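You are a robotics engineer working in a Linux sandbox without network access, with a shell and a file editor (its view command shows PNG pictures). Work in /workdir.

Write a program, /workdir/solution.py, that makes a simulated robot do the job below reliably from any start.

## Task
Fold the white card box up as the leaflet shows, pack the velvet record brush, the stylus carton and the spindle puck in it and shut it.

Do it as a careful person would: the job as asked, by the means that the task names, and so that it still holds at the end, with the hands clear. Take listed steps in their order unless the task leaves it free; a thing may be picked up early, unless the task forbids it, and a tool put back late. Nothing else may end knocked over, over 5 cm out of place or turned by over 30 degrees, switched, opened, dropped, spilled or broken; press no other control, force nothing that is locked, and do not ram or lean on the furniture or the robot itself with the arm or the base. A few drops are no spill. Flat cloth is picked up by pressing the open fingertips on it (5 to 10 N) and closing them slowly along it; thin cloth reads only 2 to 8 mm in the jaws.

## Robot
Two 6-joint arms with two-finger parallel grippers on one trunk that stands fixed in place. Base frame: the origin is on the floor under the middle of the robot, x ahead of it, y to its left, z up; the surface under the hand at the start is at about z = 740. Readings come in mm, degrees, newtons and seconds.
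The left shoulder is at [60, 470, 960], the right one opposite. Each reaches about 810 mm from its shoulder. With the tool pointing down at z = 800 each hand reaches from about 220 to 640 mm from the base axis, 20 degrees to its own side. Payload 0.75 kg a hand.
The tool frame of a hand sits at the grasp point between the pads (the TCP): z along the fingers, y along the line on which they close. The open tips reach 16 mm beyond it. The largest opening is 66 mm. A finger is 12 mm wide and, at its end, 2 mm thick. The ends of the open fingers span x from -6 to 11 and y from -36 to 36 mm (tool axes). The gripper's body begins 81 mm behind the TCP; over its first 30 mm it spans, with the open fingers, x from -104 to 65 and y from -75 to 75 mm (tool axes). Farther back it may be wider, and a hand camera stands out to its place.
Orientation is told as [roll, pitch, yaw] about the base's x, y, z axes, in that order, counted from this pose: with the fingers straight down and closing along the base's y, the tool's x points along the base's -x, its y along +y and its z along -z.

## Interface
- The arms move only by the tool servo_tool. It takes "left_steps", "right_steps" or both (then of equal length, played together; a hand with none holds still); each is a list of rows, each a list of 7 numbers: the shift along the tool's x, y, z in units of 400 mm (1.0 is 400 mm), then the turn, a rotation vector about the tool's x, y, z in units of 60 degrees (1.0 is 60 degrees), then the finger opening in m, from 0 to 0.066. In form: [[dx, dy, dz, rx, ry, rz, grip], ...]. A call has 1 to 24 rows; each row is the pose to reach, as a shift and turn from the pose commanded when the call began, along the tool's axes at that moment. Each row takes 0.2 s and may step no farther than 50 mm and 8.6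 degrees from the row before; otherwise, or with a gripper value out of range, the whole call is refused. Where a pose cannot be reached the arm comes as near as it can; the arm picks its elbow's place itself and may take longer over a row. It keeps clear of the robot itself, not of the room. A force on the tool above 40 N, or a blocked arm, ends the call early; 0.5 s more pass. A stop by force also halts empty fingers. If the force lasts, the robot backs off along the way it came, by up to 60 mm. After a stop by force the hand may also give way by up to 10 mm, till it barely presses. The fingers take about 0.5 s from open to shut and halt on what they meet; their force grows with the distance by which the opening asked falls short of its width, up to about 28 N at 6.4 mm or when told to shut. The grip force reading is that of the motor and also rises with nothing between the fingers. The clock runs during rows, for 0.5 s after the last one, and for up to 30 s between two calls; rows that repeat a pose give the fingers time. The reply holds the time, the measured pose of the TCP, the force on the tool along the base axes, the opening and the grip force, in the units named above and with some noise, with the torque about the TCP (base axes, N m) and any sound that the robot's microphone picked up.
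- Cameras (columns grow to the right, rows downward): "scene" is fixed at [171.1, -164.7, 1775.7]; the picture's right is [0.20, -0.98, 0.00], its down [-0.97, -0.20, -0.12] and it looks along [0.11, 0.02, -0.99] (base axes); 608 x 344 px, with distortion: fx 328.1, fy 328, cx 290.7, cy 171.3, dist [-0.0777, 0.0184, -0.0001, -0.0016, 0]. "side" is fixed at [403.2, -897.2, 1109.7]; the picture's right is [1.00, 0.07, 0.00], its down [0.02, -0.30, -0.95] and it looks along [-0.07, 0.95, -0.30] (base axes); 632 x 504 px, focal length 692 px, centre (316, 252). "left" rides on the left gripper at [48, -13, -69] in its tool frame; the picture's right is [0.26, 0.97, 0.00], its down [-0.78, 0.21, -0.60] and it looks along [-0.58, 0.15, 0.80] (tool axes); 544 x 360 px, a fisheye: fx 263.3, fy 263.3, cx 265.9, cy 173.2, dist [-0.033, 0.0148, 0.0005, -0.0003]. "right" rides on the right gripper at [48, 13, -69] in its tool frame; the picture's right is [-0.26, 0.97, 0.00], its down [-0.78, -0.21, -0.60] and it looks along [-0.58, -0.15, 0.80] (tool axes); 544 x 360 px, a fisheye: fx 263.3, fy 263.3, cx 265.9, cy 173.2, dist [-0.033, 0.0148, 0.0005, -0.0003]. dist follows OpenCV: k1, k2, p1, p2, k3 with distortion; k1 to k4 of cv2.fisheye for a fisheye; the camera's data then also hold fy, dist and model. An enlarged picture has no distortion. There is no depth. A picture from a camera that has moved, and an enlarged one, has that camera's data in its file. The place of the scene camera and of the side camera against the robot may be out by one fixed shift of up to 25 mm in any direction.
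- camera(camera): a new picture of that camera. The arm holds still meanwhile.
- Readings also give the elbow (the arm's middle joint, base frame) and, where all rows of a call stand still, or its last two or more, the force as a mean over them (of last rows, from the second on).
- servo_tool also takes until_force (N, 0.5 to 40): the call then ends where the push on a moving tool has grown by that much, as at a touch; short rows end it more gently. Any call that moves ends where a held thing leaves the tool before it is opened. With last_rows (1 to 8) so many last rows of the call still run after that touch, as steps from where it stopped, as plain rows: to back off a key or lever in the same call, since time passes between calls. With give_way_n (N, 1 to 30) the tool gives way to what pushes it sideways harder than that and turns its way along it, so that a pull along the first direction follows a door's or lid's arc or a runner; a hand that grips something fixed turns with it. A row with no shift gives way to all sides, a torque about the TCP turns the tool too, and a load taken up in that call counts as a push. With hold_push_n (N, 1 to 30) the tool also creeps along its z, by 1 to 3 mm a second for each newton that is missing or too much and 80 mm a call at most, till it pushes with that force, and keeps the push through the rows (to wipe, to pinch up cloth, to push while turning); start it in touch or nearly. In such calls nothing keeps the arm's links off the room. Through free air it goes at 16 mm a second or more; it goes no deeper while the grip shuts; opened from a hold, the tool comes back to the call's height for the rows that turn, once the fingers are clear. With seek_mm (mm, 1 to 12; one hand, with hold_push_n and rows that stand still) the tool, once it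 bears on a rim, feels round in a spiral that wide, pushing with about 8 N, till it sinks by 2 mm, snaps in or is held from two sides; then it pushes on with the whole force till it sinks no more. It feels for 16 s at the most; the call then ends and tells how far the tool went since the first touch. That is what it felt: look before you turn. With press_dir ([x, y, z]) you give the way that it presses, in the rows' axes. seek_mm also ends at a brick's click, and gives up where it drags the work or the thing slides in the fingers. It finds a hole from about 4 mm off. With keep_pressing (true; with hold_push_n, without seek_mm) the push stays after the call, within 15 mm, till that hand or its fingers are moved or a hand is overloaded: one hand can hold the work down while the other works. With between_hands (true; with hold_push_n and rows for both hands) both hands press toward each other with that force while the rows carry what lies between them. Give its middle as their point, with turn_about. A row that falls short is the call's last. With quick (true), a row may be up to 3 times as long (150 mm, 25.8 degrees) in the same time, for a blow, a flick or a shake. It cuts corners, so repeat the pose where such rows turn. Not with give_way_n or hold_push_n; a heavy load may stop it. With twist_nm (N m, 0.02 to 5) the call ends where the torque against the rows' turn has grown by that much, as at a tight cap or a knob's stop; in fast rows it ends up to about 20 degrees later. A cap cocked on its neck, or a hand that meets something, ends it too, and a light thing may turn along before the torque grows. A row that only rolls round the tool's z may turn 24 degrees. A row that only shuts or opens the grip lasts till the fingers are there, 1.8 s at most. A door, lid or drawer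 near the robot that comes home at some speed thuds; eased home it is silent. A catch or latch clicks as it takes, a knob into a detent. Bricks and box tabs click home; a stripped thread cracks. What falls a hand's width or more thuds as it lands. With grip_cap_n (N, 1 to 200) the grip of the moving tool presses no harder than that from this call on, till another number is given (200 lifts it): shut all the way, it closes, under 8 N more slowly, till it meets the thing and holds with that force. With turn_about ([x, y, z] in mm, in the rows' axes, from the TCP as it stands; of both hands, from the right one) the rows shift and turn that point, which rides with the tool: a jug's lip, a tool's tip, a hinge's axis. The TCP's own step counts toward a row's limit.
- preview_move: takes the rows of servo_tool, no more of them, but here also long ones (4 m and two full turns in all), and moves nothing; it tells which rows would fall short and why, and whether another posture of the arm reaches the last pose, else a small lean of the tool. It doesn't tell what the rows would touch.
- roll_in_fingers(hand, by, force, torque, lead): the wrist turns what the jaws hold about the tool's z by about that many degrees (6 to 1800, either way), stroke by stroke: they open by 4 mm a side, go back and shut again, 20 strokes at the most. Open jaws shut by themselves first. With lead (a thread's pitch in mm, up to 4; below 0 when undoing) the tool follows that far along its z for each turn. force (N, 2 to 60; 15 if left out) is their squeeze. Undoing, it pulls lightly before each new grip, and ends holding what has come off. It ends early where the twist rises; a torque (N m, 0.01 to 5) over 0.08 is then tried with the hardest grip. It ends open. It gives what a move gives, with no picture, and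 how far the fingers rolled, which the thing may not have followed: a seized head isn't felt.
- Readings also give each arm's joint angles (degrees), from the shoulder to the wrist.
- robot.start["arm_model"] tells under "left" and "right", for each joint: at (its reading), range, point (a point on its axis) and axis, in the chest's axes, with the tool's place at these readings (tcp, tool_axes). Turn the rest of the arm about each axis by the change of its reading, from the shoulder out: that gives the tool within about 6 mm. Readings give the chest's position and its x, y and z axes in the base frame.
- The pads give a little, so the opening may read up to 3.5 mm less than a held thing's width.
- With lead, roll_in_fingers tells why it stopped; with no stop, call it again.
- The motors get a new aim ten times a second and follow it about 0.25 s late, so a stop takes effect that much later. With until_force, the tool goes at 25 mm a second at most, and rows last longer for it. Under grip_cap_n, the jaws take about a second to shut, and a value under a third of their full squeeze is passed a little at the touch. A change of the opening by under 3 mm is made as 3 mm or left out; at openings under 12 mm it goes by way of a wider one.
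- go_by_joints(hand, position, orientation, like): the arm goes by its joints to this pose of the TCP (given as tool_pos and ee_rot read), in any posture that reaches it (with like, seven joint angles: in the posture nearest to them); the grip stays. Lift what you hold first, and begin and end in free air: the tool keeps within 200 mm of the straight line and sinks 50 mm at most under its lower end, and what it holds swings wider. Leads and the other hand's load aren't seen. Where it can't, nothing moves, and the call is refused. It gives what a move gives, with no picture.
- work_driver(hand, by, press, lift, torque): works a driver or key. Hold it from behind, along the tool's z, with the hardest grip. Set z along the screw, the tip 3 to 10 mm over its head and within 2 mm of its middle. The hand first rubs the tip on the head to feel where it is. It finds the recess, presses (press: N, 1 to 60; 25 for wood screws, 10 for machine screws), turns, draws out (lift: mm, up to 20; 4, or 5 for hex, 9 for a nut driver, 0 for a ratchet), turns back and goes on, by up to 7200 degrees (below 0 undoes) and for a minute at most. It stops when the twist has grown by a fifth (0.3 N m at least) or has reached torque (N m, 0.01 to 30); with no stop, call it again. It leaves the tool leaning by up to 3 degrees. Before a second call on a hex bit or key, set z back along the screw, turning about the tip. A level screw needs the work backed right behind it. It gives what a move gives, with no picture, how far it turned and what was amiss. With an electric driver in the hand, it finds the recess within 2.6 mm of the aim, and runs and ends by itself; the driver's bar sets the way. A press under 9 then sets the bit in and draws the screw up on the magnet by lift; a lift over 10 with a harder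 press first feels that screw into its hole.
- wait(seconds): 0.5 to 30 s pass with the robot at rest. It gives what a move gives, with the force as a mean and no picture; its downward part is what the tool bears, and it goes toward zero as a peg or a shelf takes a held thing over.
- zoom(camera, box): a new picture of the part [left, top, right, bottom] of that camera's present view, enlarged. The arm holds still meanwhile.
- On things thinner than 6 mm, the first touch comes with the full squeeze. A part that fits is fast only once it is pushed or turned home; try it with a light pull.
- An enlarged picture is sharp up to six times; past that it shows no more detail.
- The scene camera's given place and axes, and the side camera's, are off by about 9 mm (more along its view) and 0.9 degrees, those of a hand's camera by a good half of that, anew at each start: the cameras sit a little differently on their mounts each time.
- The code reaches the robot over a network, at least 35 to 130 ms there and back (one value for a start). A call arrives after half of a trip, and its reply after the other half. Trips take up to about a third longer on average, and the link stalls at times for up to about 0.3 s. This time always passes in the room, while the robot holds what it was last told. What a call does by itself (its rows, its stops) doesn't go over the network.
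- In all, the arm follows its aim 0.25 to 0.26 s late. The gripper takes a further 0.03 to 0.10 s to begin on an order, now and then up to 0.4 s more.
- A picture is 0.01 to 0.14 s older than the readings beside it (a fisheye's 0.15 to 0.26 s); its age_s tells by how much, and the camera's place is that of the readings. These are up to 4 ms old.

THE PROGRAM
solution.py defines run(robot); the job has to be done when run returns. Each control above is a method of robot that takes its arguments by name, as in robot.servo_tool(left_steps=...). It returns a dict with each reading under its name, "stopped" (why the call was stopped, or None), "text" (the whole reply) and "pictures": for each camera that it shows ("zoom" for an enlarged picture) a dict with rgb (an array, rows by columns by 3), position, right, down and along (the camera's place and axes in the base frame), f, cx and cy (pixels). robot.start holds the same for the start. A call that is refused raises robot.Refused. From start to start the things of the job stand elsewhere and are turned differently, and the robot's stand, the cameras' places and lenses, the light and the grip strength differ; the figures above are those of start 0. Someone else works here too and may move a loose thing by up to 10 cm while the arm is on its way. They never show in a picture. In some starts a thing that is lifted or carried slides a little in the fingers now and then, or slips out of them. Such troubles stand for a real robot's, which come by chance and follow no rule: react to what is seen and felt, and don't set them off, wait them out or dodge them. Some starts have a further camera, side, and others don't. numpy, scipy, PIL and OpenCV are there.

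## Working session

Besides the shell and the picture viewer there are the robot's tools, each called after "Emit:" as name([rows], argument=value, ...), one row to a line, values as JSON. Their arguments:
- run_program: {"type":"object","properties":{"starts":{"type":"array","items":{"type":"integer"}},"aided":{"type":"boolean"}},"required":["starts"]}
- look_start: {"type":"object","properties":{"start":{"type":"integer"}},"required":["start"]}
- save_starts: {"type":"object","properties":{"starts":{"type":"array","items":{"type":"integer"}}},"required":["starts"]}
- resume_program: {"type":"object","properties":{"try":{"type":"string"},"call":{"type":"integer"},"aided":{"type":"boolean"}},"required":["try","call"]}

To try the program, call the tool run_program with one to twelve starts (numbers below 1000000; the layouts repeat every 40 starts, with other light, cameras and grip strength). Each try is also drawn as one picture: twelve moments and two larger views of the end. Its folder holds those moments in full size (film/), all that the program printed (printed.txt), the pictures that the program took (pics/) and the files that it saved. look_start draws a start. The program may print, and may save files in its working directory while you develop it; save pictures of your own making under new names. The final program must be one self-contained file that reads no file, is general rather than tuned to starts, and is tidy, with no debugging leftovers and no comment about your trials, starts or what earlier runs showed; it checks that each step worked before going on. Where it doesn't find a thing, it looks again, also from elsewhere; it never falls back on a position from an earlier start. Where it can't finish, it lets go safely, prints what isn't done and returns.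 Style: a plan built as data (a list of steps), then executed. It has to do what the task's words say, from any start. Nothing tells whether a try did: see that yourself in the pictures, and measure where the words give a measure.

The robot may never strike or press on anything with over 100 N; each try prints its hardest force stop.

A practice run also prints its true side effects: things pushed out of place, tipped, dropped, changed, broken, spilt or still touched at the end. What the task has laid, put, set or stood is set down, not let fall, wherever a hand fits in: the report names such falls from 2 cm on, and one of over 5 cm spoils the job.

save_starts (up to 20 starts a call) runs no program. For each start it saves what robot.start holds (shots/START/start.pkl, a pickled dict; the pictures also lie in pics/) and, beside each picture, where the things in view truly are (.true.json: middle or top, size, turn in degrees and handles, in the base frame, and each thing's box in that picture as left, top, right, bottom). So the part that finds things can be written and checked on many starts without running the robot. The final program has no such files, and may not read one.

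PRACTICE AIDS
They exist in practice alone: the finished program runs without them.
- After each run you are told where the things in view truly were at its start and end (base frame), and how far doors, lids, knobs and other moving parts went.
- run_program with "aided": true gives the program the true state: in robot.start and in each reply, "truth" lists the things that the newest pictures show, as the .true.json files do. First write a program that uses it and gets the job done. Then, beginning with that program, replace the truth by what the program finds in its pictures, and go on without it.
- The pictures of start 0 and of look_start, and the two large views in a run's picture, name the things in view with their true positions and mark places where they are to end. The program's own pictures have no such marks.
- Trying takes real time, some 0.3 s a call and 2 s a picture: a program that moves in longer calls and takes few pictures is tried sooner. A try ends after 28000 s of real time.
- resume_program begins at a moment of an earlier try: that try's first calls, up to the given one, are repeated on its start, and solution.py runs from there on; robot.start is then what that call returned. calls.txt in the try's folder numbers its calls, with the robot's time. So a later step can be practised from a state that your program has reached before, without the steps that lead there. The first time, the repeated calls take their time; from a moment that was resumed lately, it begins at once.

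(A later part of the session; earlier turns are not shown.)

```bash
cd /workdir && cat src/f_job.py
```

```text
# ---------------------------------------------------------------- looking and moving about

HOME = {"left": Aim(np.array([330.0, 430, 990]), DOWN, WIDE), "right": Aim(np.array([330.0, -430, 990]), DOWN, WIDE)}
CAMERA = {"left": Frame(np.array([48.0, -13, -69]), unit([-0.52, 0.13, 0.85])),
          "right": Frame(np.array([48.0, 13, -69]), unit([-0.52, -0.13, 0.85]))}
# searches for the box, as passes of (reach, swing, step)
IN_PLACE, NEAR_BY, FAR_OFF = [(0, 0, 1)], [(18, 6, 3)], [(120, 24, 8), (12, 5, 3)]
ANYWHERE, ANY_WAY_ROUND = [(260, 56, 10), (16, 6, 4)], [(260, 180, 12), (16, 6, 4)]
# windows, in pixels, within which a camera that is not yet calibrated may show an edge
ROUGH, ROUGHER = (12, 7, 4, 3, 3), (36, 24, 15, 9, 5, 3, 3)


def other(hand):
    return HANDS[hand == "left"]


def fingertip(point, axes, span=0.0):
    """The fingers with their lowest corner at a point."""
    return Aim(point, axes, span, corner=float(np.clip(-axes[2, 0] * 30, -1, 1)))


def leaning(hand, point, lean):
    """A turn that leans a tool at this point back toward its shoulder."""
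    return turn(np.cross(unit((point - SHOULDER[hand]) * [1, 1, 0]), Z) * lean)


def gaze(hand, target, axes, distance):
    """The aim from which the hand's camera has the target between its open fingers."""
    return Aim(target - axes @ (CAMERA[hand].origin + CAMERA[hand].axes * distance - TIP), axes, WIDE)


def lookout(hand, box):
    """Where a hand that has nothing else to do watches the box from."""
    frame = on_table(*np.clip(box.place, (330, -30, 0), (410, 110, 0)))
    if hand == "right":
        return Aim(frame(0, -270, 150), Rz(90) @ DOWN, WIDE)
    return Aim(frame(0, 310, 245), Rz(-90) @ DOWN, WIDE)


def apart(place, another):
    """By how much two places differ, at about a hand's breadth from their middle."""
    return np.linalg.norm((np.asarray(place) - another) * [1, 1, 1.5])


class Job:
    """The robot with all that it has found out."""

    def __init__(self, robot):
        self.robot = robot
        self.arms = Arms(robot)
        self.tracker = Tracker()
        self.items = make_items()
        self.room = None
        self.calibrated = set()
        self.locked = set()             # creases that the front wall holds fast
        self.bends = Counter()          # how often each crease has been bent as far as the fingers take it

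    @property
    def box(self):
        return self.tracker.box

    def enough(self, crease, angle):
        """The angle at which a crease counts as folded: a little less once further bending has not helped."""
        return angle - 2 * np.clip(self.bends[crease] - 1, 0, 2)

    def trust(self, tracker):
        self.tracker = tracker
        for hand in HANDS:
            self.arms[hand].offsets = tracker.offsets(hand)

    def shoot(self, camera):
        picture = self.robot.camera(camera=camera)["pictures"][camera]
        view = View(camera, picture, self.arms[camera].q if camera in HANDS else None)
        self.tracker.aim_view(view)
        if camera not in HANDS:
            view.behind_arms = view.silhouette([body for hand in HANDS for body in self.arms[hand].bodies()], 6)
        return view

    def overview(self):
        """The table as the scene camera shows it; each arm swings aside for a picture of what it hides."""
        self.go_home()
        view = self.shoot("scene")
        for hand in HANDS:
            self.travel(hand, replace(HOME[hand], point=HOME[hand].point * [0.9, 0.15, 1]))
            view = view.filled_from(self.shoot("scene"))
            self.travel(hand, HOME[hand])
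        return view

    def match(self, views, ranges, searches, windows=(7, 4, 3, 3)):
        """Fit the box to the views, after ever wider searches for its place. Returns whether it fits.

        Each of the ranges names creases that have moved, with the least and the most that their angles may be.
        """
        moved = carried_by(*(name for group in ranges for name in group))
        for search in searches:
            trial = deepcopy(self.tracker)
            for name in CREASES:
                trial.loosen(name, 1.5 * (abs(self.box.angle[name]) > 4 and name not in self.locked))
            for reach, swing, step in search:
                trial.hunt(views, reach, swing, step, [name for name in PANELS if name not in moved])
            for group in ranges:
                trial.scan(views, group)
            panel, fits = trial.fit(views, windows)
            if fits.sum() >= 45 and fits.mean() > 0.7 and all((fits[panel == name] - 0.45).sum() > -4 for name in moved):
                self.trust(trial)
                return True
        return False

    def look(self, *hands, ranges=(), held=False):
        """Find the box, and the angles of some creases within their ranges, with the hands' cameras."""
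        views = [self.shoot(hand) for hand in hands]
        if not self.match(views, ranges, [IN_PLACE] * held + [NEAR_BY, FAR_OFF]):
            raise Trouble("the box is not seen where it should be")
        return views

    def watch(self, *hands):
        for hand in hands:
            self.travel(hand, lookout(hand, self.box))

    def look_again(self, ranges=()):
        """Find the box from the lookouts, if need be after a search of the whole table."""
        self.watch(*HANDS)
        with suppress(Trouble):
            return self.look(*HANDS, ranges=ranges)
        self.match([self.overview()], ranges, [FAR_OFF, ANYWHERE, ANY_WAY_ROUND])
        self.watch(*HANDS)
        return self.look(*HANDS, ranges=ranges)

    def obstacles(self, but=None):
        """Points on the box and on the things that lie about."""
        tops = [item.outline() + Z * (item.level + item.size[2])
                for item in self.items if item is not but and item.place is not None]
        return np.vstack([self.box.rims(), *tops])

    def leeway(self, hand, hull, wrist):
        """How far a hand stays within its reach, off the robot and off the leaflet; also for many poses at once."""
        out = wrist - SHOULDER[hand]
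        reach = np.minimum(REACH - np.linalg.norm(out, axis=-1), 3 * (MOST_LEAN - arm_lean(out)))
        plate = np.maximum(hull[..., 0] - PLATE_FRONT, hull[..., 2] - PLATE_TOP) - 25
        pillar = np.linalg.norm((hull - SHOULDER[hand])[..., :2], axis=-1) - 150
        return np.minimum(reach, np.min([plate, pillar, self.room.leaflet_gap(hull) - 8], axis=0).min(-1))

    def possible(self, hand, aim, spare=0.0):
        if self.leeway(hand, aim.hull, aim.wrist) < spare or aim.hull[2:, 2].min() < TABLE + 20:
            return False
        q = self.arms[hand].solve(aim)
        return q is not None and q[4] > 12

    def travel(self, hand, aim):
        """Go up, across and down to an aim in free air, no higher than what stands in the way asks for."""
        arm = self.arms[hand]
        if arm.adrift and arm.tool(TIP)[2] > TABLE + 75:
            self.arms.anchor(hand)
        start = arm.aim.seen_as(aim)
        if np.linalg.norm(start.point - aim.point) + np.linalg.norm(turn_of(start.axes.T @ aim.axes)) < 1:
            return
        obstacles = self.obstacles() if self.room else np.zeros((0, 3))

        def clear(q):
            tool = forward(hand, q + arm.offsets)
            pose = Aim(tool(TIP), tool.axes, aim.span)
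            return (pose.hull[:, 2].min() > TABLE + 30 and pose.gap(obstacles) > 10
                    and (not self.room or self.leeway(hand, pose.hull, pose.wrist) > -8))

        for height in TABLE + np.array([40, 80, 120, 160, 210, 260]):
            up, over = arm.lifted(arm.aim, height), arm.lifted(aim, height)
            across = arm.sweep(up, over)
            if all(clear(q) for q, _ in across):
                down = arm.line([aim], 25, 6, over) if np.linalg.norm(over.point - aim.point) > 1 else []
                return self.arms.fly(hand, arm.line([up], 25, 6) + across + down)
        raise Trouble(f"the {hand} hand finds no way to {aim.point.round()}")

    def go_home(self):
        for hand in HANDS:
            self.travel(hand, HOME[hand])

    def hover(self, hand, aim, height=95.0):
        """Go high over an aim, and open the fingers so that the camera sees past them."""
        self.travel(hand, self.arms[hand].lifted(Aim(aim.tool(TIP), aim.axes, WIDE), TABLE + height))

    def approach(self, hand, aim, *watchers, height=95.0):
        """Go over an aim, and make sure that the box has stayed where it was."""
        before, start = self.box.place, self.arms[hand].tool.origin
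        self.hover(hand, aim, height)
        if np.linalg.norm(self.arms[hand].tool.origin - start) > 45:
            self.look(hand, *watchers)
        if apart(before, self.box.place) > 15:
            raise Trouble("the box has been moved")

    def press(self, hand, aim, force, flat=True):
        """Come straight down on the aim and press there; flat: on card that lies on the table."""
        arms, arm = self.arms, self.arms[hand]
        self.travel(hand, aim.moved(6 * Z))
        arms.settle(hand)
        arms.move(hand, aim, aim.moved(0, push=-force * Z), step=3)
        if abs(arm.now(aim).point[2] - aim.point[2]) > 5:
            raise Trouble(f"the {hand} hand has not come down on what it should press")
        if flat:
            self.tracker.touch(hand, arm.q, aim.offset, aim.point[2])
            self.trust(self.tracker)
        arm.adopt()

    def let_go(self, *hands, shifts=(25 * Z,)):
        """Ease the push of the hands and take them away."""
        eased = {hand: self.arms[hand].aim.moved(0, push=np.zeros(3)) for hand in hands}
        self.arms.move_both({hand: [aim, *map(aim.moved, shifts)] for hand, aim in eased.items()}, 15)
        for hand in hands:
            self.arms[hand].bias[:] = 0

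    def withdraw(self, hand):
        """Whatever a hand was at: open fingers let go and rise, shut ones are drawn back first."""
        arm = self.arms[hand]
        arm.bias[:] = 0
        now = arm.now()
        if now.point[2] < TABLE + 140:
            if now.span < 3:
                aims = [now, arm.lifted(now.moved(-30 * now.axes[:, 2]), 0)]
            else:
                lower = now.seen_as(replace(now, finger=-np.clip(10 * now.axes[2, 1], -1, 1)))
                aims = [replace(lower, span=min(now.span + 12, WIDE))] * 3
            with suppress(Trouble):
                self.arms.move(hand, *aims, arm.lifted(aims[-1], TABLE + 100), step=12, grip_cap_n=200)

    def recover(self):
        for hand in sorted(HANDS, key=lambda hand: -self.arms[hand].aim.push[2]):
            self.withdraw(hand)


# ---------------------------------------------------------------- steps, and the first of them

class Step:
    """A step of the plan. It is tried until done() holds, with the box where the hands can take up its poses()."""

    title = ""
    station = None      # where the box lies best for it
    ranges = ()         # the creases that it moves, with the angles at which a try that breaks off may leave them

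    def poses(self, box):
        """The poses, as (hand, aim), that the step takes up round a box."""
        return []

    def done(self, job):
        raise NotImplementedError

    def do(self, job):
        raise NotImplementedError


class Survey(Step):
    title = "find the blank, the table's edges and the leaflet"

    def done(self, job):
        return job.room is not None

    def hand_finds(self, job, hand):
        job.travel(hand, gaze(hand, job.box.frame.origin, Rz(90 if hand == "right" else -90) @ DOWN, 400))
        view = job.shoot(hand)
        job.go_home()
        return job.match([view], (), [ANYWHERE, ANY_WAY_ROUND], ROUGHER)

    def do(self, job):
        view = job.overview()
        job.tracker.expect("place", (380, 110, 0), (300, 300, 90))
        if not (job.match([view], (), [ANYWHERE, ANY_WAY_ROUND], ROUGH) or any(self.hand_finds(job, hand) for hand in HANDS)):
            raise Trouble("the blank is not seen")
        job.tracker.expect("scene", 0, [16] * 3 + [0.8] * 3)
        job.tracker.loosen("place", (22, 22, 1.5))
        job.tracker.aim_view(view)
        job.room = Room(view, job.box)


@dataclass
class Calibrate(Step):
    """Learn the errors of an arm's joints and of its camera from varied views of the flat blank."""
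    hand: str

    @property
    def title(self):
        return f"calibrate the {self.hand} hand"

    def done(self, job):
        return self.hand in job.calibrated

    def options(self, job):
        hand, side, leans = self.hand, 1 if self.hand == "left" else -1, (-30, 0, 30)
        for y, yaw, rx, ry, far in product(30 + side * np.array([0, 130, 260]), range(-135, 136, 45), leans, leans, (250, 330, 430)):
            aim = gaze(hand, job.box.frame(0, y, 0), turn([rx, ry, 0]) @ Rz(yaw) @ DOWN, far)
            steep = (aim.axes @ CAMERA[hand].axes)[2] < -0.6
            free = (aim.hull.min(0) > [PLATE_FRONT + 40, -np.inf, TABLE + 85]).all() and aim.point[1] * side > -150
            if steep and free and job.possible(hand, aim, 20):
                yield job.arms[hand].solve(aim) * [2, 2, 2, 1, 1, 0.4], far, aim

    def do(self, job):
        hand, options, tried, good = self.hand, list(self.options(job)), [], 0

        def worth(option):
            posture, far, aim = option
            if not tried:
                return -abs(far - 330) - 400 * (1 + aim.axes[2, 2]) - 0.3 * np.linalg.norm(aim.point - HOME[hand].point)
            return min(np.linalg.norm(posture - old) for old in tried) - 0.2 * far

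        job.go_home()
        while good < 6 and len(tried) < min(10, len(options)):
            posture, _, aim = max(options, key=worth)
            tried.append(posture)
            with suppress(Trouble):
                job.travel(hand, aim)
                good += job.match([job.shoot(hand)], (), [[], [(120, 18, 8)]], ROUGHER if good < 3 else ROUGH)
        job.go_home()
        if good < 3:
            raise Trouble(f"the {hand} hand's camera does not make out the blank")
        job.calibrated.add(hand)
```

```bash
cd /workdir && cat src/j_lid.py src/k_plan.py src/e_room.py
```

```text
# ---------------------------------------------------------------- the back wall and the lid

LID_RANGES = [{"back wall": (0, 93), "lid": (0, 99)}]
LID_OPEN, LID_DOWN = [{"back wall": (24, 60), "lid": (6, 57)}], [{"back wall": (78, 93), "lid": (66, 99)}]


def hook(box):
    """The right hand hooked over the front wall's top, where it keeps the box from sliding or tipping."""
    return Aim(box.frame(0, -76, WALL_TOP), box.frame.axes @ Rx(48) @ DOWN, 14, 1)


def unhook(job):
    axes = job.box.frame.axes
    job.let_go("right", shifts=(axes @ [0, -10, 8], axes @ [0, -55, 20]))


def lid_point(box, wall, lid, radius, x=0.0):
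    """Where a finger's end lies on the lid's outside, at some radius from its crease."""
    return box.folded({"back wall": wall, "lid": lid}).panel("lid")(radius, -x, -CARD / 2) + 1.2 * box.frame.axes[:, 1]


def behind_lid(box, wall, lid, radius, lean=48, span=0.0):
    """The left hand behind the lid: under its far end as long as that lies flatter than the finger's back."""
    face, length = 115 - lean, PANELS["lid"].length
    point = lid_point(box, wall, lid, radius)
    if wall + lid < face:
        point = lid_point(box, wall, lid, length) - (length - radius) * box.frame.axes @ [0, cosd(face), sind(face)]
    return Aim(np.maximum(point, [-np.inf, -np.inf, TABLE + 4]), box.frame.axes @ Rx(-lean) @ DOWN, span, -1)


class BackWall(Step):
    """Bend the back wall and the lid up from behind. Let go, they sink half way back and leave the box open."""

    title = "fold the back wall and the lid up"
    station = MAIN_STATION
    ranges = LID_RANGES
    RISE = [(6, 24, 129), (13, 32, 130), (20, 42, 132), (26, 52, 135), (24, 54, 70)]    # wall, lid, finger's radius
    PUSH = [(wall, max(68 - wall, 0), -6) for wall in (8, 18, 30, 42, 55, 68, 82, 98)]

    def poses(self, box):
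        aims = [behind_lid(box, 0, 0, 154).moved(45 * Y), behind_lid(box, *self.PUSH[-1])]
        return [("left", aim) for aim in aims] + [("right", hook(box))] + Shut().poses(box)

    def done(self, job):
        return job.box.angle["back wall"] > 28

    def do(self, job):
        arms = job.arms
        job.watch("left")
        hold_down(job, "right", hook, 12, flat=False)
        job.look("left")
        if job.box.angle["back wall"] + job.box.angle["lid"] < 9:
            self.lift_end(job)
            job.watch("left")
            job.look("left", ranges=[{"back wall": (0, 9), "lid": (0, 27)}])
        box = job.box
        back = box.frame.axes[:, 1]
        under = behind_lid(box, box.angle["back wall"], box.angle["lid"], 127)
        job.travel("left", under.moved(55 * back))
        rise = [stage for stage in self.RISE if sum(stage[:2]) > min(box.angle["back wall"] + box.angle["lid"], 75)]
        push = [behind_lid(box, *stage) for stage in self.PUSH]
        arms.move("left", under, *(behind_lid(box, *stage) for stage in rise), push[0].moved(9 * back), step=12)
        arms.move("left", *push, step=6, rest=10)
        arms.move("left", *push[:2:-1], push[3].moved(110 * back + 10 * Z), step=12)
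        unhook(job)
        job.watch(*HANDS)
        job.look(*HANDS, ranges=LID_OPEN)

    @staticmethod
    def lift_end(job):
        arms, box = job.arms, job.box
        back, under = box.frame.axes[:, 1], behind_lid(box, 0, 0, 154)
        job.travel("left", under.moved(45 * back))
        arms.settle("left")
        arms.move("left", under.moved(2 * back), step=6)
        arms.move("left", *(behind_lid(box, 0, lid, 154) for lid in (5, 10, 20, 30, 42)), behind_lid(box, 6, 48, 154), step=8)
        arms.move("left", *(behind_lid(box, 0, lid, 154) for lid in (42, 30, 20)),
                  behind_lid(box, 0, 20, 154).moved(25 * back), step=10)


@dataclass
class Pack(Step):
    index: int
    station = MAIN_STATION

    @property
    def title(self):
        return f"pack the {make_items()[self.index].name}"

    def poses(self, box):
        return Shut().poses(box)

    def done(self, job):
        item = job.items[self.index]
        return item.place is not None and self.clearance(job, item.place) > 1

    def clearance(self, job, place):
        """How far the item, at a place, keeps inside the walls and the flap's way, and off what has been packed."""
        item = job.items[self.index]
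        inside = ([85, 72] - abs(job.box.frame.local(item.outline(place))[:, :2])).min()
        return min([inside] + [item.gap(packed, place) for packed in job.items[:self.index]])

    def do(self, job):
        item = job.items[self.index]
        job.watch(*HANDS)
        job.look(*HANDS)
        box = job.box
        shifts = sorted(product(range(-18, 19, 6), (0, -4, 4, 12, 24, 48, 72)), key=np.linalg.norm)
        targets = [(*box.frame(*np.add(item.berth[:2], shift), 0)[:2], box.place[2] + item.berth[2]) for shift in shifts]
        try:
            move_item(job, item, [target for target in targets if self.clearance(job, target) > 6], CARD)
        except NoGrip:
            if item.level:
                drag(job, item, targets[0])
            else:
                park(job, item, [box.place])


class Shut(Step):
    """The left hand brings the lid over, the right one bends the flap in behind the front wall."""

    title = "shut the lid"
    station = MAIN_STATION
    ranges = LID_RANGES
    TUCK = [(22, 70, 2), (22, 85, 3), (22, 100, 3.5), (21, 112, 4), (17, 110, 4), (13.5, 106, 4)]   # gape, flap, push

    @staticmethod
    def on_flap(box, gape, flap, push=0.0):
        point = box.folded({"back wall": 90, "lid": 90 - gape, "flap": flap}).panel("flap")(30, 0, -CARD / 2)
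        axes = box.frame.axes
        return Aim(point - 1.2 * axes[:, 1], axes @ Rx(35) @ DOWN, finger=1,
                   push=push * axes @ [0, sind(flap - gape), -cosd(flap - gape)])

    @staticmethod
    def flush(box):
        """One finger on the front wall's top, the other on the lid."""
        return Aim(box.frame(0, -78, WALL_TOP), box.frame.axes @ DOWN, 20, -1)

    def poses(self, box):
        left = [behind_lid(box, wall, lid, 48, 42, 60) for wall, lid in ((41, 28), (90, 63))]
        right = [hook(box), self.on_flap(box, 22, 55), self.flush(box), Aim(box.frame(0, 0, 70), DOWN, 30)]
        return [("left", aim) for aim in left] + [("right", aim) for aim in right]

    def done(self, job):
        return job.box.gape < 5 and job.box.angle["back wall"] > 82

    def do(self, job):
        job.watch(*HANDS)
        job.look(*HANDS)
        if job.box.gape > 14:
            self.bring_over(job)
            self.tuck(job)
            job.watch(*HANDS)
            job.look(*HANDS, ranges=LID_DOWN)
        if 2.5 < job.box.gape <= 14:
            job.press("right", self.flush(job.box), 10, flat=False)
            job.let_go("right")
            job.watch("right")
            job.look(*HANDS, ranges=LID_DOWN)

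    @staticmethod
    def bring_over(job):
        arms = job.arms
        hold_down(job, "right", hook, 12, flat=False)
        job.look("left")
        box = job.box

        def behind(wall, lid, radius=48):
            return replace(behind_lid(box, wall, lid, radius, 42, 60), point=lid_point(box, wall, lid, radius))

        touch = behind(box.angle["back wall"], box.angle["lid"], 30)
        job.travel("left", touch.moved(box.frame.axes @ [0, 110, 10]))
        arms.move("left", touch, step=12)
        stages = [(wall, max(lid, box.angle["lid"] + 5), radius)
                  for wall, lid, radius in ((60, 28, 31), (75, 32, 33), (89, 40, 36), (90, 48, 43), (90, 55, 48))]
        arms.move("left", *(behind(*stage) for stage in stages), step=6)
        unhook(job)
        arms.move("left", behind(90, 63), step=4)
        job.tracker.expect("back wall", 89, 3)
        job.tracker.expect("lid", 63, 5)
        job.watch("right")
        job.look("right", ranges=[{"lid": (45, 80)}])

    def tuck(self, job):
        arms, box = job.arms, job.box
        tip = arms["left"].now(arms["left"].aim).point
        radius, x = box.panel("lid").local(tip)[0] + 1, box.frame.local(tip)[0]
        y, z = box.frame.local(lid_point(box, 90, 69, radius))[1:]
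        span = np.hypot(83.3 - y, z - 42)

        def on_lid(gape, ahead=0.0, down=2.0, play=0.0):
            """One finger on the lid, the other behind the back wall."""
            point = lid_point(box, 90, 90 - gape, radius, x)
            lean = np.degrees(np.arccos(min((83.3 + play - box.frame.local(point)[1]) / span, 1)))
            return Aim(point, box.frame.axes @ Rx(-lean) @ DOWN, span, -1, push=box.frame.axes @ [0, -ahead, -down])

        arms.move("left", on_lid(21), step=3, swing=2)
        job.look("right", ranges=[{"lid": (55, 82)}])
        box = job.box
        back = box.frame.axes[:, 1]
        touch = self.on_flap(box, box.gape, box.angle["flap"])
        job.travel("right", touch.moved(-25 * back + 5 * Z))
        arms.settle("right")
        arms.move("right", touch, step=5)
        for gape, flap, push in self.TUCK:
            arms.move_both({"left": [on_lid(gape, push, 2 + 0.6 * push)], "right": [self.on_flap(box, gape, flap, push)]}, 4, rest=2)
        off = self.on_flap(box, *self.TUCK[-1][:2]).moved(-14 * back + 2 * Z)
        arms.move_both({"left": [on_lid(12, 1, 5)], "right": [off]}, 4, rest=2)
        arms.move("right", off.moved(-30 * back + 30 * Z))
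        for gape, down in ((8, 6), (6, 6)):
            arms.move("left", on_lid(gape, 1, down, 1.5), step=4, swing=2)
        arms.move("left", arms["left"].aim.moved(6 * Z + 2 * back, push=np.zeros(3)), step=2)
        arms.move("left", arms["left"].aim.moved(60 * Z + 30 * back), step=10)


# ---------------------------------------------------------------- the plan

PLAN = [
    Survey(),
    Calibrate("left"),
    Calibrate("right"),
    MakeRoom(),
    Pinch("right side", rest=89, bend=138, squeeze=155, along=45, station=SIDE_STATION),
    Pinch("left side", rest=89, bend=138, squeeze=156, flip=-1, along=-58, station=SIDE_STATION),
    Ear("right front ear", rest=82, bend=158),
    Ear("left front ear", rest=82, bend=158),
    Ear("right back ear", rest=91, bend=167),
    Ear("left back ear", rest=91, bend=167),
    Curl("inner wall", rest=9, bend=60, flip=-1, along=-5),
    FrontWall(),
    Pinch("right wing", rest=90, bend=165, squeeze=159, deep=31),
    Pinch("left wing", rest=90, bend=165, squeeze=159, deep=31, flip=-1),
    Pinch("flap", rest=50, bend=103),
    BackWall(),
    Pack(0),
    Pack(1),
    Pack(2),
    Shut(),
]
TRIES = 6


def carry_out(job, step):
    """Try a step until it is seen to be done. After a try that fails, let go and find the box again."""
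    for attempt in range(TRIES):
        try:
            if attempt:
                job.recover()
                if len(job.calibrated) == len(HANDS):
                    job.look_again(step.ranges)
            if not step.done(job):
                if step.station:
                    bring(job, step)
                step.do(job)
            if step.done(job):
                return True
        except (Trouble, job.robot.Refused) as trouble:
            print(f"While trying to {step.title}: {trouble}")
    return False


def run(robot):
    job = Job(robot)
    job.recover()
    for number, step in enumerate(PLAN):
        if not carry_out(job, step):
            print("Not done: " + "; ".join(later.title for later in PLAN[number:]) + ".")
            break
    else:
        print("The box is folded, packed and shut.")
    with suppress(Trouble, robot.Refused):
        job.recover()
        job.go_home()

# ---------------------------------------------------------------- the table and the things on it

class Chart:
    """A view redrawn from above for one level: rows run along x, columns along y."""

    def __init__(self, view, low, high, level, cell):
        self.low, self.cell = np.array(low, float), cell
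        x, y = np.mgrid[low[0]:high[0]:cell, low[1]:high[1]:cell]
        self.points = np.dstack([x, y, np.full_like(x, TABLE + level, float)])
        pixels = view.pixels(self.points)
        self.rgb = sample(view.rgb, pixels, 0.0)
        self.pale = sample(view.pale, pixels, 0.0)
        self.seen = sample(view.behind_arms, pixels, 1.0) == 0

    def disc(self, size):
        return disc(int(size / self.cell) | 1)

    def value(self, image, points, outside):
        return sample(image, ((points[..., :2] - self.low) / self.cell)[..., ::-1], outside)


def gold_lettering(chart):
    red, green, blue = cv2.split(chart.rgb)
    ground = cv2.morphologyEx(chart.rgb, cv2.MORPH_OPEN, chart.disc(15))
    return (green > ground[..., 1] + 28) & (ground[..., 0] > 1.2 * ground[..., 2]) & (green > 1.08 * blue)


def green_card(chart):
    red, green, blue = cv2.split(chart.rgb)
    return (green > 1.1 * red + 4) & (green > 1.1 * blue + 4)


def red_plastic(chart):
    red, green, blue = cv2.split(chart.rgb)
    return (red - 2 * green + blue > 0.28 * red + 10) & (red > 1.25 * blue)


@dataclass(eq=False)
class Item:
    """A thing to be packed. It is known by a coloured mark of some length and width at some height."""
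    name: str
    size: tuple
    mark: callable
    mark_size: tuple
    squeeze: float
    berth: tuple                    # its place (x, y, yaw) in the box
    place: np.ndarray = None        # its place on the table
    level: float = 0.0              # of what it stands on

    @property
    def round(self):
        return self.size[0] == self.size[1]

    @property
    def top(self):
        return np.r_[self.place[:2], TABLE + self.level + self.size[2]]

    def outline(self, place=None, room=(0, 0)):
        """Points round its foot, with some room added along and across it."""
        half = np.array(self.size[:2]) / 2 + room
        ring = unit(np.c_[cosd(np.arange(0, 360, 15)), sind(np.arange(0, 360, 15))])
        ring = ring if self.round and max(room) <= 0 else ring / abs(ring).max(1, keepdims=True)
        return on_table(*(self.place if place is None else place))(np.c_[ring * half, np.zeros(len(ring))])

    def gap(self, another, place=None):
        """How far it lies, or would lie at some place, from another item."""
        points = on_table(*another.place).local(self.outline(place))[:, :2]
        return (abs(points) - np.array(another.size[:2]) / 2).max(1).min()

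    def find(self, view, room, middle, reach, lift=0.0):
        """Its place (x, y, yaw) as the view shows it on the table within a reach of some middle, or None."""
        length, width, height = self.mark_size
        chart = Chart(view, np.subtract(middle[:2], reach), np.add(middle[:2], reach), height + lift, 1.0)
        chart.rgb = blurred(chart.rgb, 0.8)
        on_top = room.edge_gap(chart.points + 30 * X) > min(-15, room.edge_gap(np.asarray(middle)) - 60)
        mask = self.mark(chart) & on_top & (room.leaflet_gap(chart.points) > 0)
        mask = cv2.morphologyEx(mask.astype(np.uint8), cv2.MORPH_CLOSE, chart.disc(7))
        best, least = None, 1.0
        for contour in cv2.findContours(mask, cv2.RETR_EXTERNAL, cv2.CHAIN_APPROX_NONE)[0]:
            spot, sides, angle = cv2.minAreaRect(contour[..., ::-1])
            misfit = np.hypot((max(sides) - length) / 17, (min(sides) - width) / 15)
            filled = cv2.contourArea(cv2.convexHull(contour)) / (sides[0] * sides[1] + 1)
            place = np.r_[chart.low + spot, 0 if self.round else wrap(angle + 90 * (sides[1] > sides[0]), 180)]
            whole = abs(contour - reach).max() < reach - 8 and view.past_fingers(self.outline(place, (-4, -4)) + Z * (height + lift))
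            if misfit < least and filled > 0.6 and whole:
                best, least = place, misfit
        return best


def make_items():
    return [Item("velvet record brush", (90, 30, 20), gold_lettering, (62, 8, 20), 10, (0, 20, 0)),
            Item("stylus carton", (52, 38, 18), green_card, (54, 40, 9), 6, (-30, -36, 90)),
            Item("spindle puck", (38, 38, 17), red_plastic, (40, 39, 9), 10, (30, -36, 90))]


class Room:
    """The table's near and right edges and the leaflet that stands on it, as a view from above shows them."""

    LEAFLET_LEAN = 0.5              # how far the leaflet falls back for each mm of height

    def __init__(self, view, box):
        chart = self.chart = Chart(view, (150, -600), (900, 650), 0, 3.0)
        x, y = chart.points[:, 0, 0], chart.points[0, :, 1]
        rays = unit(chart.points - view.frame.origin).reshape(-1, 3)
        blank = np.isfinite(box.strike(view.frame.origin, rays)[0]).reshape(chart.seen.shape)
        free = cv2.erode((chart.seen & ~blank).astype(np.uint8), chart.disc(22)) > 0
        tone = blurred(np.log(chart.rgb + 10), 1.0)

        def edge(axis, along, start, band):
            """The first long straight line across the table from a start on down an axis, or where the view ends."""
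            change = np.ma.array(abs(np.gradient(tone, axis=axis)).max(2), mask=~(free & band))
            lines = (np.ma.median(change, axis=1 - axis).filled(1) > 0.022) | (change.count(1 - axis) < 15)
            return along[lines & (along < start)].max(initial=along[0])

        self.right = edge(1, y, min(box.place[1] - 250, -150), (abs(x - 480) < 180)[:, None])
        self.near = edge(0, x, 400, ((y > self.right + 20) & (y < 400))[None, :])
        table = np.median(chart.pale[(abs(x - 470) < 130)[:, None] & (y > self.right) & (y < 0) & free])
        paper = (chart.pale > (table + 0.75) / 2) & free & (x > 440)[:, None] & (y > self.right + 30)
        paper = cv2.morphologyEx(paper.astype(np.uint8), cv2.MORPH_CLOSE, chart.disc(15))
        paper = cv2.morphologyEx(paper, cv2.MORPH_OPEN, chart.disc(45))
        for contour in cv2.findContours(paper, cv2.RETR_EXTERNAL, cv2.CHAIN_APPROX_SIMPLE)[0]:
            ahead = contour[:, 0, 1] < contour[:, 0, 1].min() + 170 / chart.cell
            cv2.fillConvexPoly(paper, cv2.convexHull(contour[ahead]), 1)
        paper = np.maximum.accumulate(paper, axis=0)
        outside, inside = (cv2.distanceTransform(mask, cv2.DIST_L2, 5) for mask in (1 - paper, paper))
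        self.gap = np.minimum(outside - inside, 300) * chart.cell

    def leaflet_gap(self, points):
        """How far points lie from the leaflet."""
        return self.chart.value(self.gap, points - (points[..., 2:] - TABLE) * self.LEAFLET_LEAN * X, 300.0)

    def edge_gap(self, points):
        """How far points lie inside the table's edges."""
        return np.minimum(points[..., 0] - self.near, points[..., 1] - self.right)
```

```bash
cd /workdir && cat src/i_fold.py
```

```text
# ---------------------------------------------------------------- folding with one hand

SET_SHARE = 0.63                    # how much of a further bend a crease keeps
PRESS = 20.0
DWELL = 9.0                         # seconds for which a crease is held bent, so that it keeps more


def rim_in_hand(length, angle, inset, roll):
    """Where a panel's rim lies from the inner finger's end: across the jaws and up along them."""
    rim = np.array([length * cosd(angle) + inset, length * sind(angle) - CARD / 2])
    return rim @ [cosd(roll), sind(roll)], rim @ [-sind(roll), cosd(roll)]


def span_at(length, angle, inset, roll):
    """The span at which the outer finger holds a panel at this angle."""
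    if angle - roll > 90:
        return (CARD / 2 * (1 + cosd(angle)) + inset * sind(angle)) / sind(angle - roll)
    across, up = rim_in_hand(length, angle, inset, roll)
    return across + CARD / 2 * sind(angle - roll) - 0.07 * max(up, 0)


@dataclass
class Pinch(Step):
    """Fold a panel up stroke by stroke, far beyond the angle at which it is to rest.

    The inner finger holds the card down beside the crease. The outer one sticks to the panel's rim
    and takes it along while the hand rolls over the inner finger's end.
    """
    name: str
    rest: float                     # the least angle at which it is to rest
    bend: float                     # how far a stroke bends it at the most
    squeeze: float = None           # how far a last squeeze bends it, where the strokes are not enough
    deep: float = 44.0              # how far from the crease the inner finger stands for that
    flip: int = 1
    along: float = 0.0
    station: tuple = MAIN_STATION
    hand = "left"
    inset = 40.0

    @property
    def title(self):
        return f"fold the {self.name}"

    @property
    def length(self):
        return PANELS[self.name].length

    @property
    def ranges(self):
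        return [{self.name: (0, 104)}] + [{ear: (-56, 8)} for ear in carried_by(self.name)[1:]]

    def angle(self, box):
        return max(box.angle[self.name], 0)

    def aim(self, crease, inset, z, roll, span, **rest):
        axes = crease.axes @ Ry(-roll) @ Rz(-90 * self.flip) @ DOWN
        return Aim(crease(-inset, self.along, z), axes, span, -self.flip, **rest)

    def poses(self, box):
        crease = box.crease(self.name)
        stages = [(4, 1.5, -2.7, WIDE), (4, 60, 0, WIDE), (4, 1.5, 30, WIDE)] + [(self.deep, 1.5, 45, 16)] * (self.bend > 90)
        return [(self.hand, self.aim(crease, *stage)) for stage in stages]

    def done(self, job):
        return self.angle(job.box) >= job.enough(self.name, self.rest)

    def do(self, job):
        hand, more = self.hand, 0.0
        for _ in range(9):
            bring(job, self)
            job.watch(other(hand))
            job.approach(hand, self.aim(job.box.crease(self.name), min(self.inset, 20), 0, 0, WIDE), other(hand))
            squeezing, last = self.squeeze and self.angle(job.box) > 68, False
            try:
                if squeezing:
                    last = self.press_over(job, min(self.squeeze + more, self.squeeze + 6))
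                else:
                    last = self.stroke(job, self.bend + more) and not self.squeeze
            except Trouble as trouble:
                print(f"A stroke on the {self.name} broke off: {trouble}")
            job.bends[self.name] += last
            for _ in range(3):
                with suppress(Trouble):
                    self.come_off(job)
                    break
            job.hover(hand, job.arms[hand].aim)
            job.look(*HANDS, ranges=self.ranges[:None if squeezing else 1])
            if self.done(job):
                return
            more += last * min((self.rest + 2 - self.angle(job.box)) / SET_SHARE, 8)

    def set_on(self, job, deepest, roll):
        """Set the open hand astride the panel and press. Returns the crease as the hand has found it, and the inset."""
        angle, crease = self.angle(job.box), Box(job.box.place).crease(self.name)
        inset = min(WIDE - self.length * cosd(angle) - CARD / 2 * sind(angle) - 4.3, deepest)
        job.press(self.hand, self.aim(crease, inset, CARD / 2, roll, WIDE), PRESS)
        u, along, z = crease.local(job.arms[self.hand].aim.point)
        return crease.child((0, along - self.along, z), np.eye(3)), -u

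    def come_off(self, job):
        """Roll the fingers upright before the push ends, for a rolled one may take the card along.

        They open on the way: opened wide at once, the outer one would catch on the panel's rim and lever it back.
        """
        arm, crease = job.arms[self.hand], Box(job.box.place).crease(self.name)
        level = self.aim(crease, 0, 0, 0, WIDE)
        erect = level.axes[:, 2] @ arm.aim.axes[:, 2]
        held = replace(arm.aim.seen_as(level), span=arm.opening, grip=None, push=-0.8 * PRESS * (erect < cosd(10)) * Z)
        eased = min(max(self.length * cosd(65) - crease.local(held.point)[0] * erect, held.span + 4), WIDE)
        opening = [replace(held, span=span) for span in np.linspace(held.span, eased, int((eased - held.span) / 6) + 2)]
        upright = replace(level, point=held.point, push=held.push)
        job.arms.move(self.hand, *opening, rest=0)
        job.arms.move(self.hand, replace(held.toward(upright, 0.85), span=WIDE, grip=None),
                      upright.moved(8 * Z, push=np.zeros(3)), grip_cap_n=200)
        arm.bias[:] = 0

    def stroke(self, job, goal):
        """Returns whether the stroke was to reach the goal."""
        arms, hand, length, start = job.arms, self.hand, self.length, self.angle(job.box)
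        first, last, cap, short = (-2.7, 30, 10, 8) if start < 10 else (0, 45, 7, 5)
        crease, inset = self.set_on(job, self.inset, first)
        push, up = crease.axes @ [-4, 0, -PRESS], rim_in_hand(length, start, inset, first)[1]
        path = []
        for roll in np.linspace(first, last, int((last - first) / 2.9) + 1):
            angle = roll + np.degrees(np.arcsin(min((up + inset * sind(roll) + CARD / 2 * cosd(roll)) / length, 0.9999)))
            span = span_at(length, angle, inset, roll)
            path.append(self.aim(crease, inset, 1.2 * sind(roll), roll, span, grip=span - short,
                                 push=push - 0.7 * cap * sind(roll) * Z))
            if angle > goal:
                break
        arms.move(hand, path[0], rest=3, grip_cap_n=cap)
        arms.move(hand, *path[1:], rest=0)
        if inset > 19 and goal > max(angle, 125) and span > span_at(length, goal - 6, inset, roll):
            spans = np.linspace(span, span_at(length, goal, inset, roll), int(span / 5) + 2)[1:]
            arms.move(hand, *(self.aim(crease, inset, 1.2 * sind(roll), roll, s, grip=s - 4, push=push) for s in spans),
                      rest=3, grip_cap_n=16)
            arms.wait(DWELL)
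            angle = goal
        return angle >= goal

    def press_over(self, job, goal):
        """Lean the outer finger on the upright panel and squeeze it down."""
        arms, hand = job.arms, self.hand
        crease, inset = self.set_on(job, self.deep, 0)

        def rolled(span, inward=2, **rest):
            return self.aim(crease, inset, 1.2 * sind(45), 45, span, push=crease.axes @ [-inward, 0, -PRESS], **rest)

        half_way = span_at(self.length, 136, inset, 45)
        arms.move(hand, rolled(WIDE), swing=4)
        arms.move(hand, *map(rolled, np.linspace(WIDE, half_way, 8)[1:]), rest=2)
        slid_to = -crease.local(arms[hand].now(rolled(half_way)).point)[0]
        end = span_at(self.length, goal, min(inset, slid_to + 1), 45) - 1
        spans = end + 2 + (half_way - end - 2) * 0.75 ** np.arange(1, 12)
        arms.move(hand, *(rolled(span, 3, grip=end) for span in spans), grip_cap_n=20)
        arms.wait(DWELL)
        return True


@dataclass
class Curl(Pinch):
    """Bend the front wall's far end up a little, so that a finger gets under it."""
    hand = "right"
    inset = 3.5
    ranges = [{"wall top": (0, 18)}]

    def angle(self, box):
        return max(box.angle["wall top"] + box.angle["inner wall"], 0)


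# ---------------------------------------------------------------- folding with both hands

def hold_down(job, hand, where, force=16.0, flat=True):
    """Keep the box still with a fingertip at the aim that where(box) gives."""
    job.approach(hand, where(job.box), other(hand), height=120)
    job.press(hand, where(job.box), force, flat)


@dataclass
class Ear(Step):
    """Turn an ear in while the other hand holds the card down: first swept round, then squeezed against its side."""
    name: str
    rest: float                     # the least angle at which it is to rest
    bend: float
    station = MAIN_STATION

    def __post_init__(self):
        self.title, self.ranges = f"turn the {self.name} in", [{self.name: (-56, 104)}]
        self.sx, self.sy = np.sign(PANELS[self.name].crease)
        self.hand = "left" if self.sy > 0 else "right"

    def holder(self, box):
        y, heading = (-115, 80) if self.sy > 0 else (45, -80)
        return fingertip(box.frame(0, y, CARD), box.frame.axes @ Rz(heading) @ Ry(-22) @ DOWN)

    def aim(self, box, angle, finger, radius=38.0, span=WIDE, squeezing=False):
        """The inner (1) or the outer finger (-1) on the ear's outside; squeezing, the outer one backs the side wall."""
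        x, y = 87 - radius * sind(angle) + 1.5 * cosd(angle), 78.2 + radius * cosd(angle) + 1.5 * sind(angle)
        axes = box.frame.axes @ Rx(-20 * self.sy) @ Rz(90 * self.sy) @ DOWN
        return Aim(box.frame(self.sx * x, self.sy * y, 11), axes, span - x * squeezing, finger * self.sx * self.sy, 1)

    def poses(self, box):
        aims = [self.aim(box, -56, -1, 50), self.aim(box, 95, -1), self.aim(box, 20, 1, 42), self.aim(box, 125, 1),
                self.aim(box, self.bend, 1, span=88.5, squeezing=True)]
        return [(self.hand, aim) for aim in aims] + [(other(self.hand), self.holder(box))]

    def done(self, job):
        return job.box.angle[self.name] >= job.enough(self.name, self.rest)

    def do(self, job):
        hand, bend, side = self.hand, self.bend, PANELS[self.name].parent
        job.watch(hand)
        hold_down(job, other(hand), self.holder)
        job.approach(hand, self.aim(job.box, 0, -1))
        for _ in range(5):
            start = job.box.angle[self.name]
            squeezed = start > 35
            if squeezed:
                self.squeeze(job, bend)
                moved = {self.name: (start - 8, 104)}
            else:
                self.sweep(job)
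                moved = {side: (min(job.box.angle[side], 90) - 3, job.box.angle[side] + 1), self.name: (start - 8, 64)}
            job.bends[self.name] += squeezed
            job.hover(hand, job.arms[hand].aim)
            job.look(hand, ranges=[moved])
            if self.done(job):
                break
            bend = min(bend + squeezed * (self.rest + 3 - job.box.angle[self.name]) / SET_SHARE, 170)
        job.let_go(other(hand))

    def sweep(self, job):
        box, start = job.box, min(job.box.angle[self.name], 0)
        job.travel(self.hand, self.aim(box, min(start - 22, -56), -1, 50))
        job.arms.move(self.hand, *(self.aim(box, angle, -1) for angle in np.linspace(start, 95, 7)), step=8)
        job.arms.move(self.hand, *(self.aim(box, angle, -1) for angle in (70, 45, 22)), step=12)

    def squeeze(self, job, bend):
        arms, hand, box, start = job.arms, self.hand, job.box, job.box.angle[self.name]

        def between(angle, side):
            return self.aim(box, angle, 1, span=side, squeezing=True)

        job.travel(hand, self.aim(box, start - 27, 1, 42))
        arms.settle(hand)
        arms.move(hand, *(self.aim(box, angle, 1) for angle in np.linspace(start, 125, 5)), step=8)
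        arms.move(hand, *(between(125, side) for side in np.linspace(114, 90, 4)))
        arms.move(hand, *(between(angle, 88.5) for angle in np.linspace(125, bend, 6)[1:]), step=4, rest=10, grip_cap_n=14)
        arms.move(hand, *(between(angle, 90) for angle in (145, 130, 115, 100)),
                  self.aim(box, 85, 1), self.aim(box, 66, 1), step=10, grip_cap_n=200)


class FrontWall(Step):
    """Raise the front wall, roll its far end over the ears and squeeze it home until the tabs click.

    Of two creases in a row the softer one takes all the bend, so the finger always pushes close to the one that is to bend.
    """

    title = "roll the front wall over the ears"
    station = MAIN_STATION
    ranges = [{"front wall": (0, 90), "wall top": (0, 90)}]
    RAISED = [{"front wall": (0, 60), "wall top": (0, 27)}]
    HOME = {"front wall": 89.5, "wall top": 86, "inner wall": 93.5,
            **dict.fromkeys(("right side", "left side", "right front ear", "left front ear"), 89.5)}
    PUSH = [(10, 44), (22, 44), (35, 44), (50, 44), (65, 40), (80, 32), (95, 24)]       # wall, lean of the finger
    # the inner finger's way round the wall's upper crease and its distance from it, span, push
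    ROLL = [(28, 16, 50, 12), (52, 16, 46, 12), (76, 16.5, 40, 13), (98, 17, 34, 15), (112, 17.5, 28, 17)]
    DOWN_INSIDE = [(117, 32, 33, 5), (121, 42, 42, 3), (135, 43, 34, 3)]

    @staticmethod
    def holder(box):
        return fingertip(box.frame(0, 40, CARD), box.frame.axes @ Rx(-32) @ DOWN)

    @staticmethod
    def astride(box, y, z, span, lean=0, finger=1, **rest):
        return Aim(box.frame(0, y, z), box.frame.axes @ Rx(lean) @ DOWN, span, finger, **rest)

    def under_rim(self, box, wall, curl, push=0.0):
        """The back of the shut fingers under the rim of the wall's curled end."""
        end = box.folded({"front wall": wall, "wall top": 0, "inner wall": curl}).panel("inner wall")
        y, z = box.frame.local(end(PANELS["inner wall"].length, 0, -CARD / 2))[1:]
        return self.astride(box, y + 2, max(z - 12, 3), 0, 40, push=push * box.frame.axes[:, 1])

    def behind(self, box, wall, lean, span=0.0, finger=1):
        """A finger's end on the outside of the wall itself."""
        y, z = box.frame.local(box.folded({"front wall": wall}).panel("front wall")(45, 0, -CARD))[1:]
        return self.astride(box, y, z, span, lean, finger)

    def over_top(self, box, angle, radius, span, push):
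        """The inner finger pressing the end of the upright wall round its upper crease."""
        y, z = box.frame.local(box.folded({"front wall": 90}).crease("wall top").origin)[1:]
        return self.astride(box, y + radius * sind(angle), z + radius * cosd(angle), span,
                            push=push * box.frame.axes @ [0, max(cosd(angle + 12), 0.15), -sind(angle + 12)])

    def poses(self, box):
        aims = [self.under_rim(box, 0, 10).moved(-25 * Y), self.behind(box, *self.PUSH[0]).moved(-9 * Y),
                self.astride(box, -41, 54, 56), self.astride(box, -62, 14, 21, -6)]
        return [("right", aim) for aim in aims] + [("left", self.holder(box))]

    @staticmethod
    def curl(box):
        return box.angle["wall top"] + box.angle["inner wall"]

    def done(self, job):
        return job.box.angle["front wall"] > 83 and self.curl(job.box) > 168

    def do(self, job):
        job.watch("right")
        hold_down(job, "left", self.holder, 22)
        job.look("right", held=True)
        if job.box.angle["front wall"] < 30 and self.curl(job.box) < 60:
            self.lift(job)
        if self.curl(job.box) < 60:
            self.roll_over(job)
        else:
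            self.push_up(job)
        self.squeeze_home(job)
        job.let_go("left")
        if job.arms.heard.count("click") < 2:
            raise Trouble("the tabs have not clicked home")
        for name, angle in self.HOME.items():
            job.tracker.expect(name, angle, 0.2)
        job.locked.update(self.HOME)
        job.watch(*HANDS)
        job.look(*HANDS)

    def lift(self, job):
        """Lift the wall by its end until the finger gets under the wall itself, and push it upright."""
        arms, box = job.arms, job.box
        start, curl, back = box.angle["front wall"], self.curl(box), box.frame.axes[:, 1]
        job.travel("right", self.under_rim(box, start, curl).moved(-16 * back))
        arms.settle("right")
        rise = [(start, curl), (start + 3, curl + 10), (max(start, 16), curl + 15), (32, curl + 20)]
        push = [self.behind(box, *stage) for stage in self.PUSH]
        arms.move("right", *(self.under_rim(box, *stage, 3) for stage in rise), push[0].moved(-9 * back), step=6, rest=0)
        arms.move("right", *push, step=7, rest=5)
        arms.move("right", *push[:2:-1], push[3].moved(-55 * back), step=14)
        job.hover("right", Aim(box.frame(-75, -90, 0), box.frame.axes @ DOWN), 170)
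        job.look("right", ranges=self.RAISED, held=True)
        if job.box.angle["front wall"] < 30:
            raise Trouble("the front wall has not come up")

    def roll_over(self, job):
        arms, box = job.arms, job.box
        start, back = box.angle["front wall"], box.frame.axes[:, 1]
        push = [self.behind(box, start, 44), *(self.behind(box, *stage) for stage in self.PUSH if stage[0] > start + 5)]
        job.travel("right", push[0].moved(-45 * back))
        arms.move("right", *push, step=10, rest=0)
        top = replace(self.over_top(box, 2, 14, 0, 0), push=2 * back)
        arms.move("right", *(replace(top, span=span) for span in np.linspace(0, 50, 9)), step=5, swing=4)
        arms.move("right", *(self.over_top(box, *stage) for stage in self.ROLL), step=4, rest=4)
        arms.move("right", *(self.over_top(box, *stage) for stage in self.DOWN_INSIDE), step=4)

    def push_up(self, job):
        """Raise a wall whose end is bent well over: the outer finger behind it, the inner one above that end."""
        arms, box, start = job.arms, job.box, min(job.box.angle["front wall"], 80)
        first = self.behind(box, start, 40, WIDE, -1).moved(box.frame.axes @ [0, -10, 0])
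        job.travel("right", first.moved(-50 * first.axes[:, 2]))
        arms.move("right", first, *(self.behind(box, wall, 40, WIDE, -1) for wall in np.linspace(start, 89, 5)), step=7)
        arms.move("right", *(self.behind(box, 89, *stage, -1) for stage in ((35, 56), (28, 51), (15, 46), (4, 45))), step=4, swing=3)
        arms.move("right", *(self.over_top(box, *stage) for stage in self.DOWN_INSIDE[1:]), step=4)

    def squeeze_home(self, job):
        """Squeeze the doubled wall and rock the hand: one way lifts the tabs over the floor, the other drives them in."""
        arms, box = job.arms, job.box

        def squeezing(lean, span, grip=0):
            return self.astride(box, -83.3, 15, span, lean, -1, grip=grip)

        arms.move("right", self.astride(box, -56, 17, 28, -2), self.astride(box, -62, 14, 21, -6), step=4)
        arms.heard = ""
        arms.move("right", squeezing(-6, 17), rest=3, grip_cap_n=200)
        for stroke in range(5):
            if stroke and arms["right"].opening < 11:
                arms.move("right", squeezing(-6, 13, 13), squeezing(7, 13, 13), swing=4)
            for lean in (7, -7):
                arms.move("right", squeezing(lean, arms["right"].opening), swing=3, rest=3)
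            if arms.heard.count("click") > 1:
                break
        arms.move("right", self.astride(box, -90, 15, 30, 0, -1), rest=3)
        arms.move("right", arms["right"].aim.moved(80 * Z))
```

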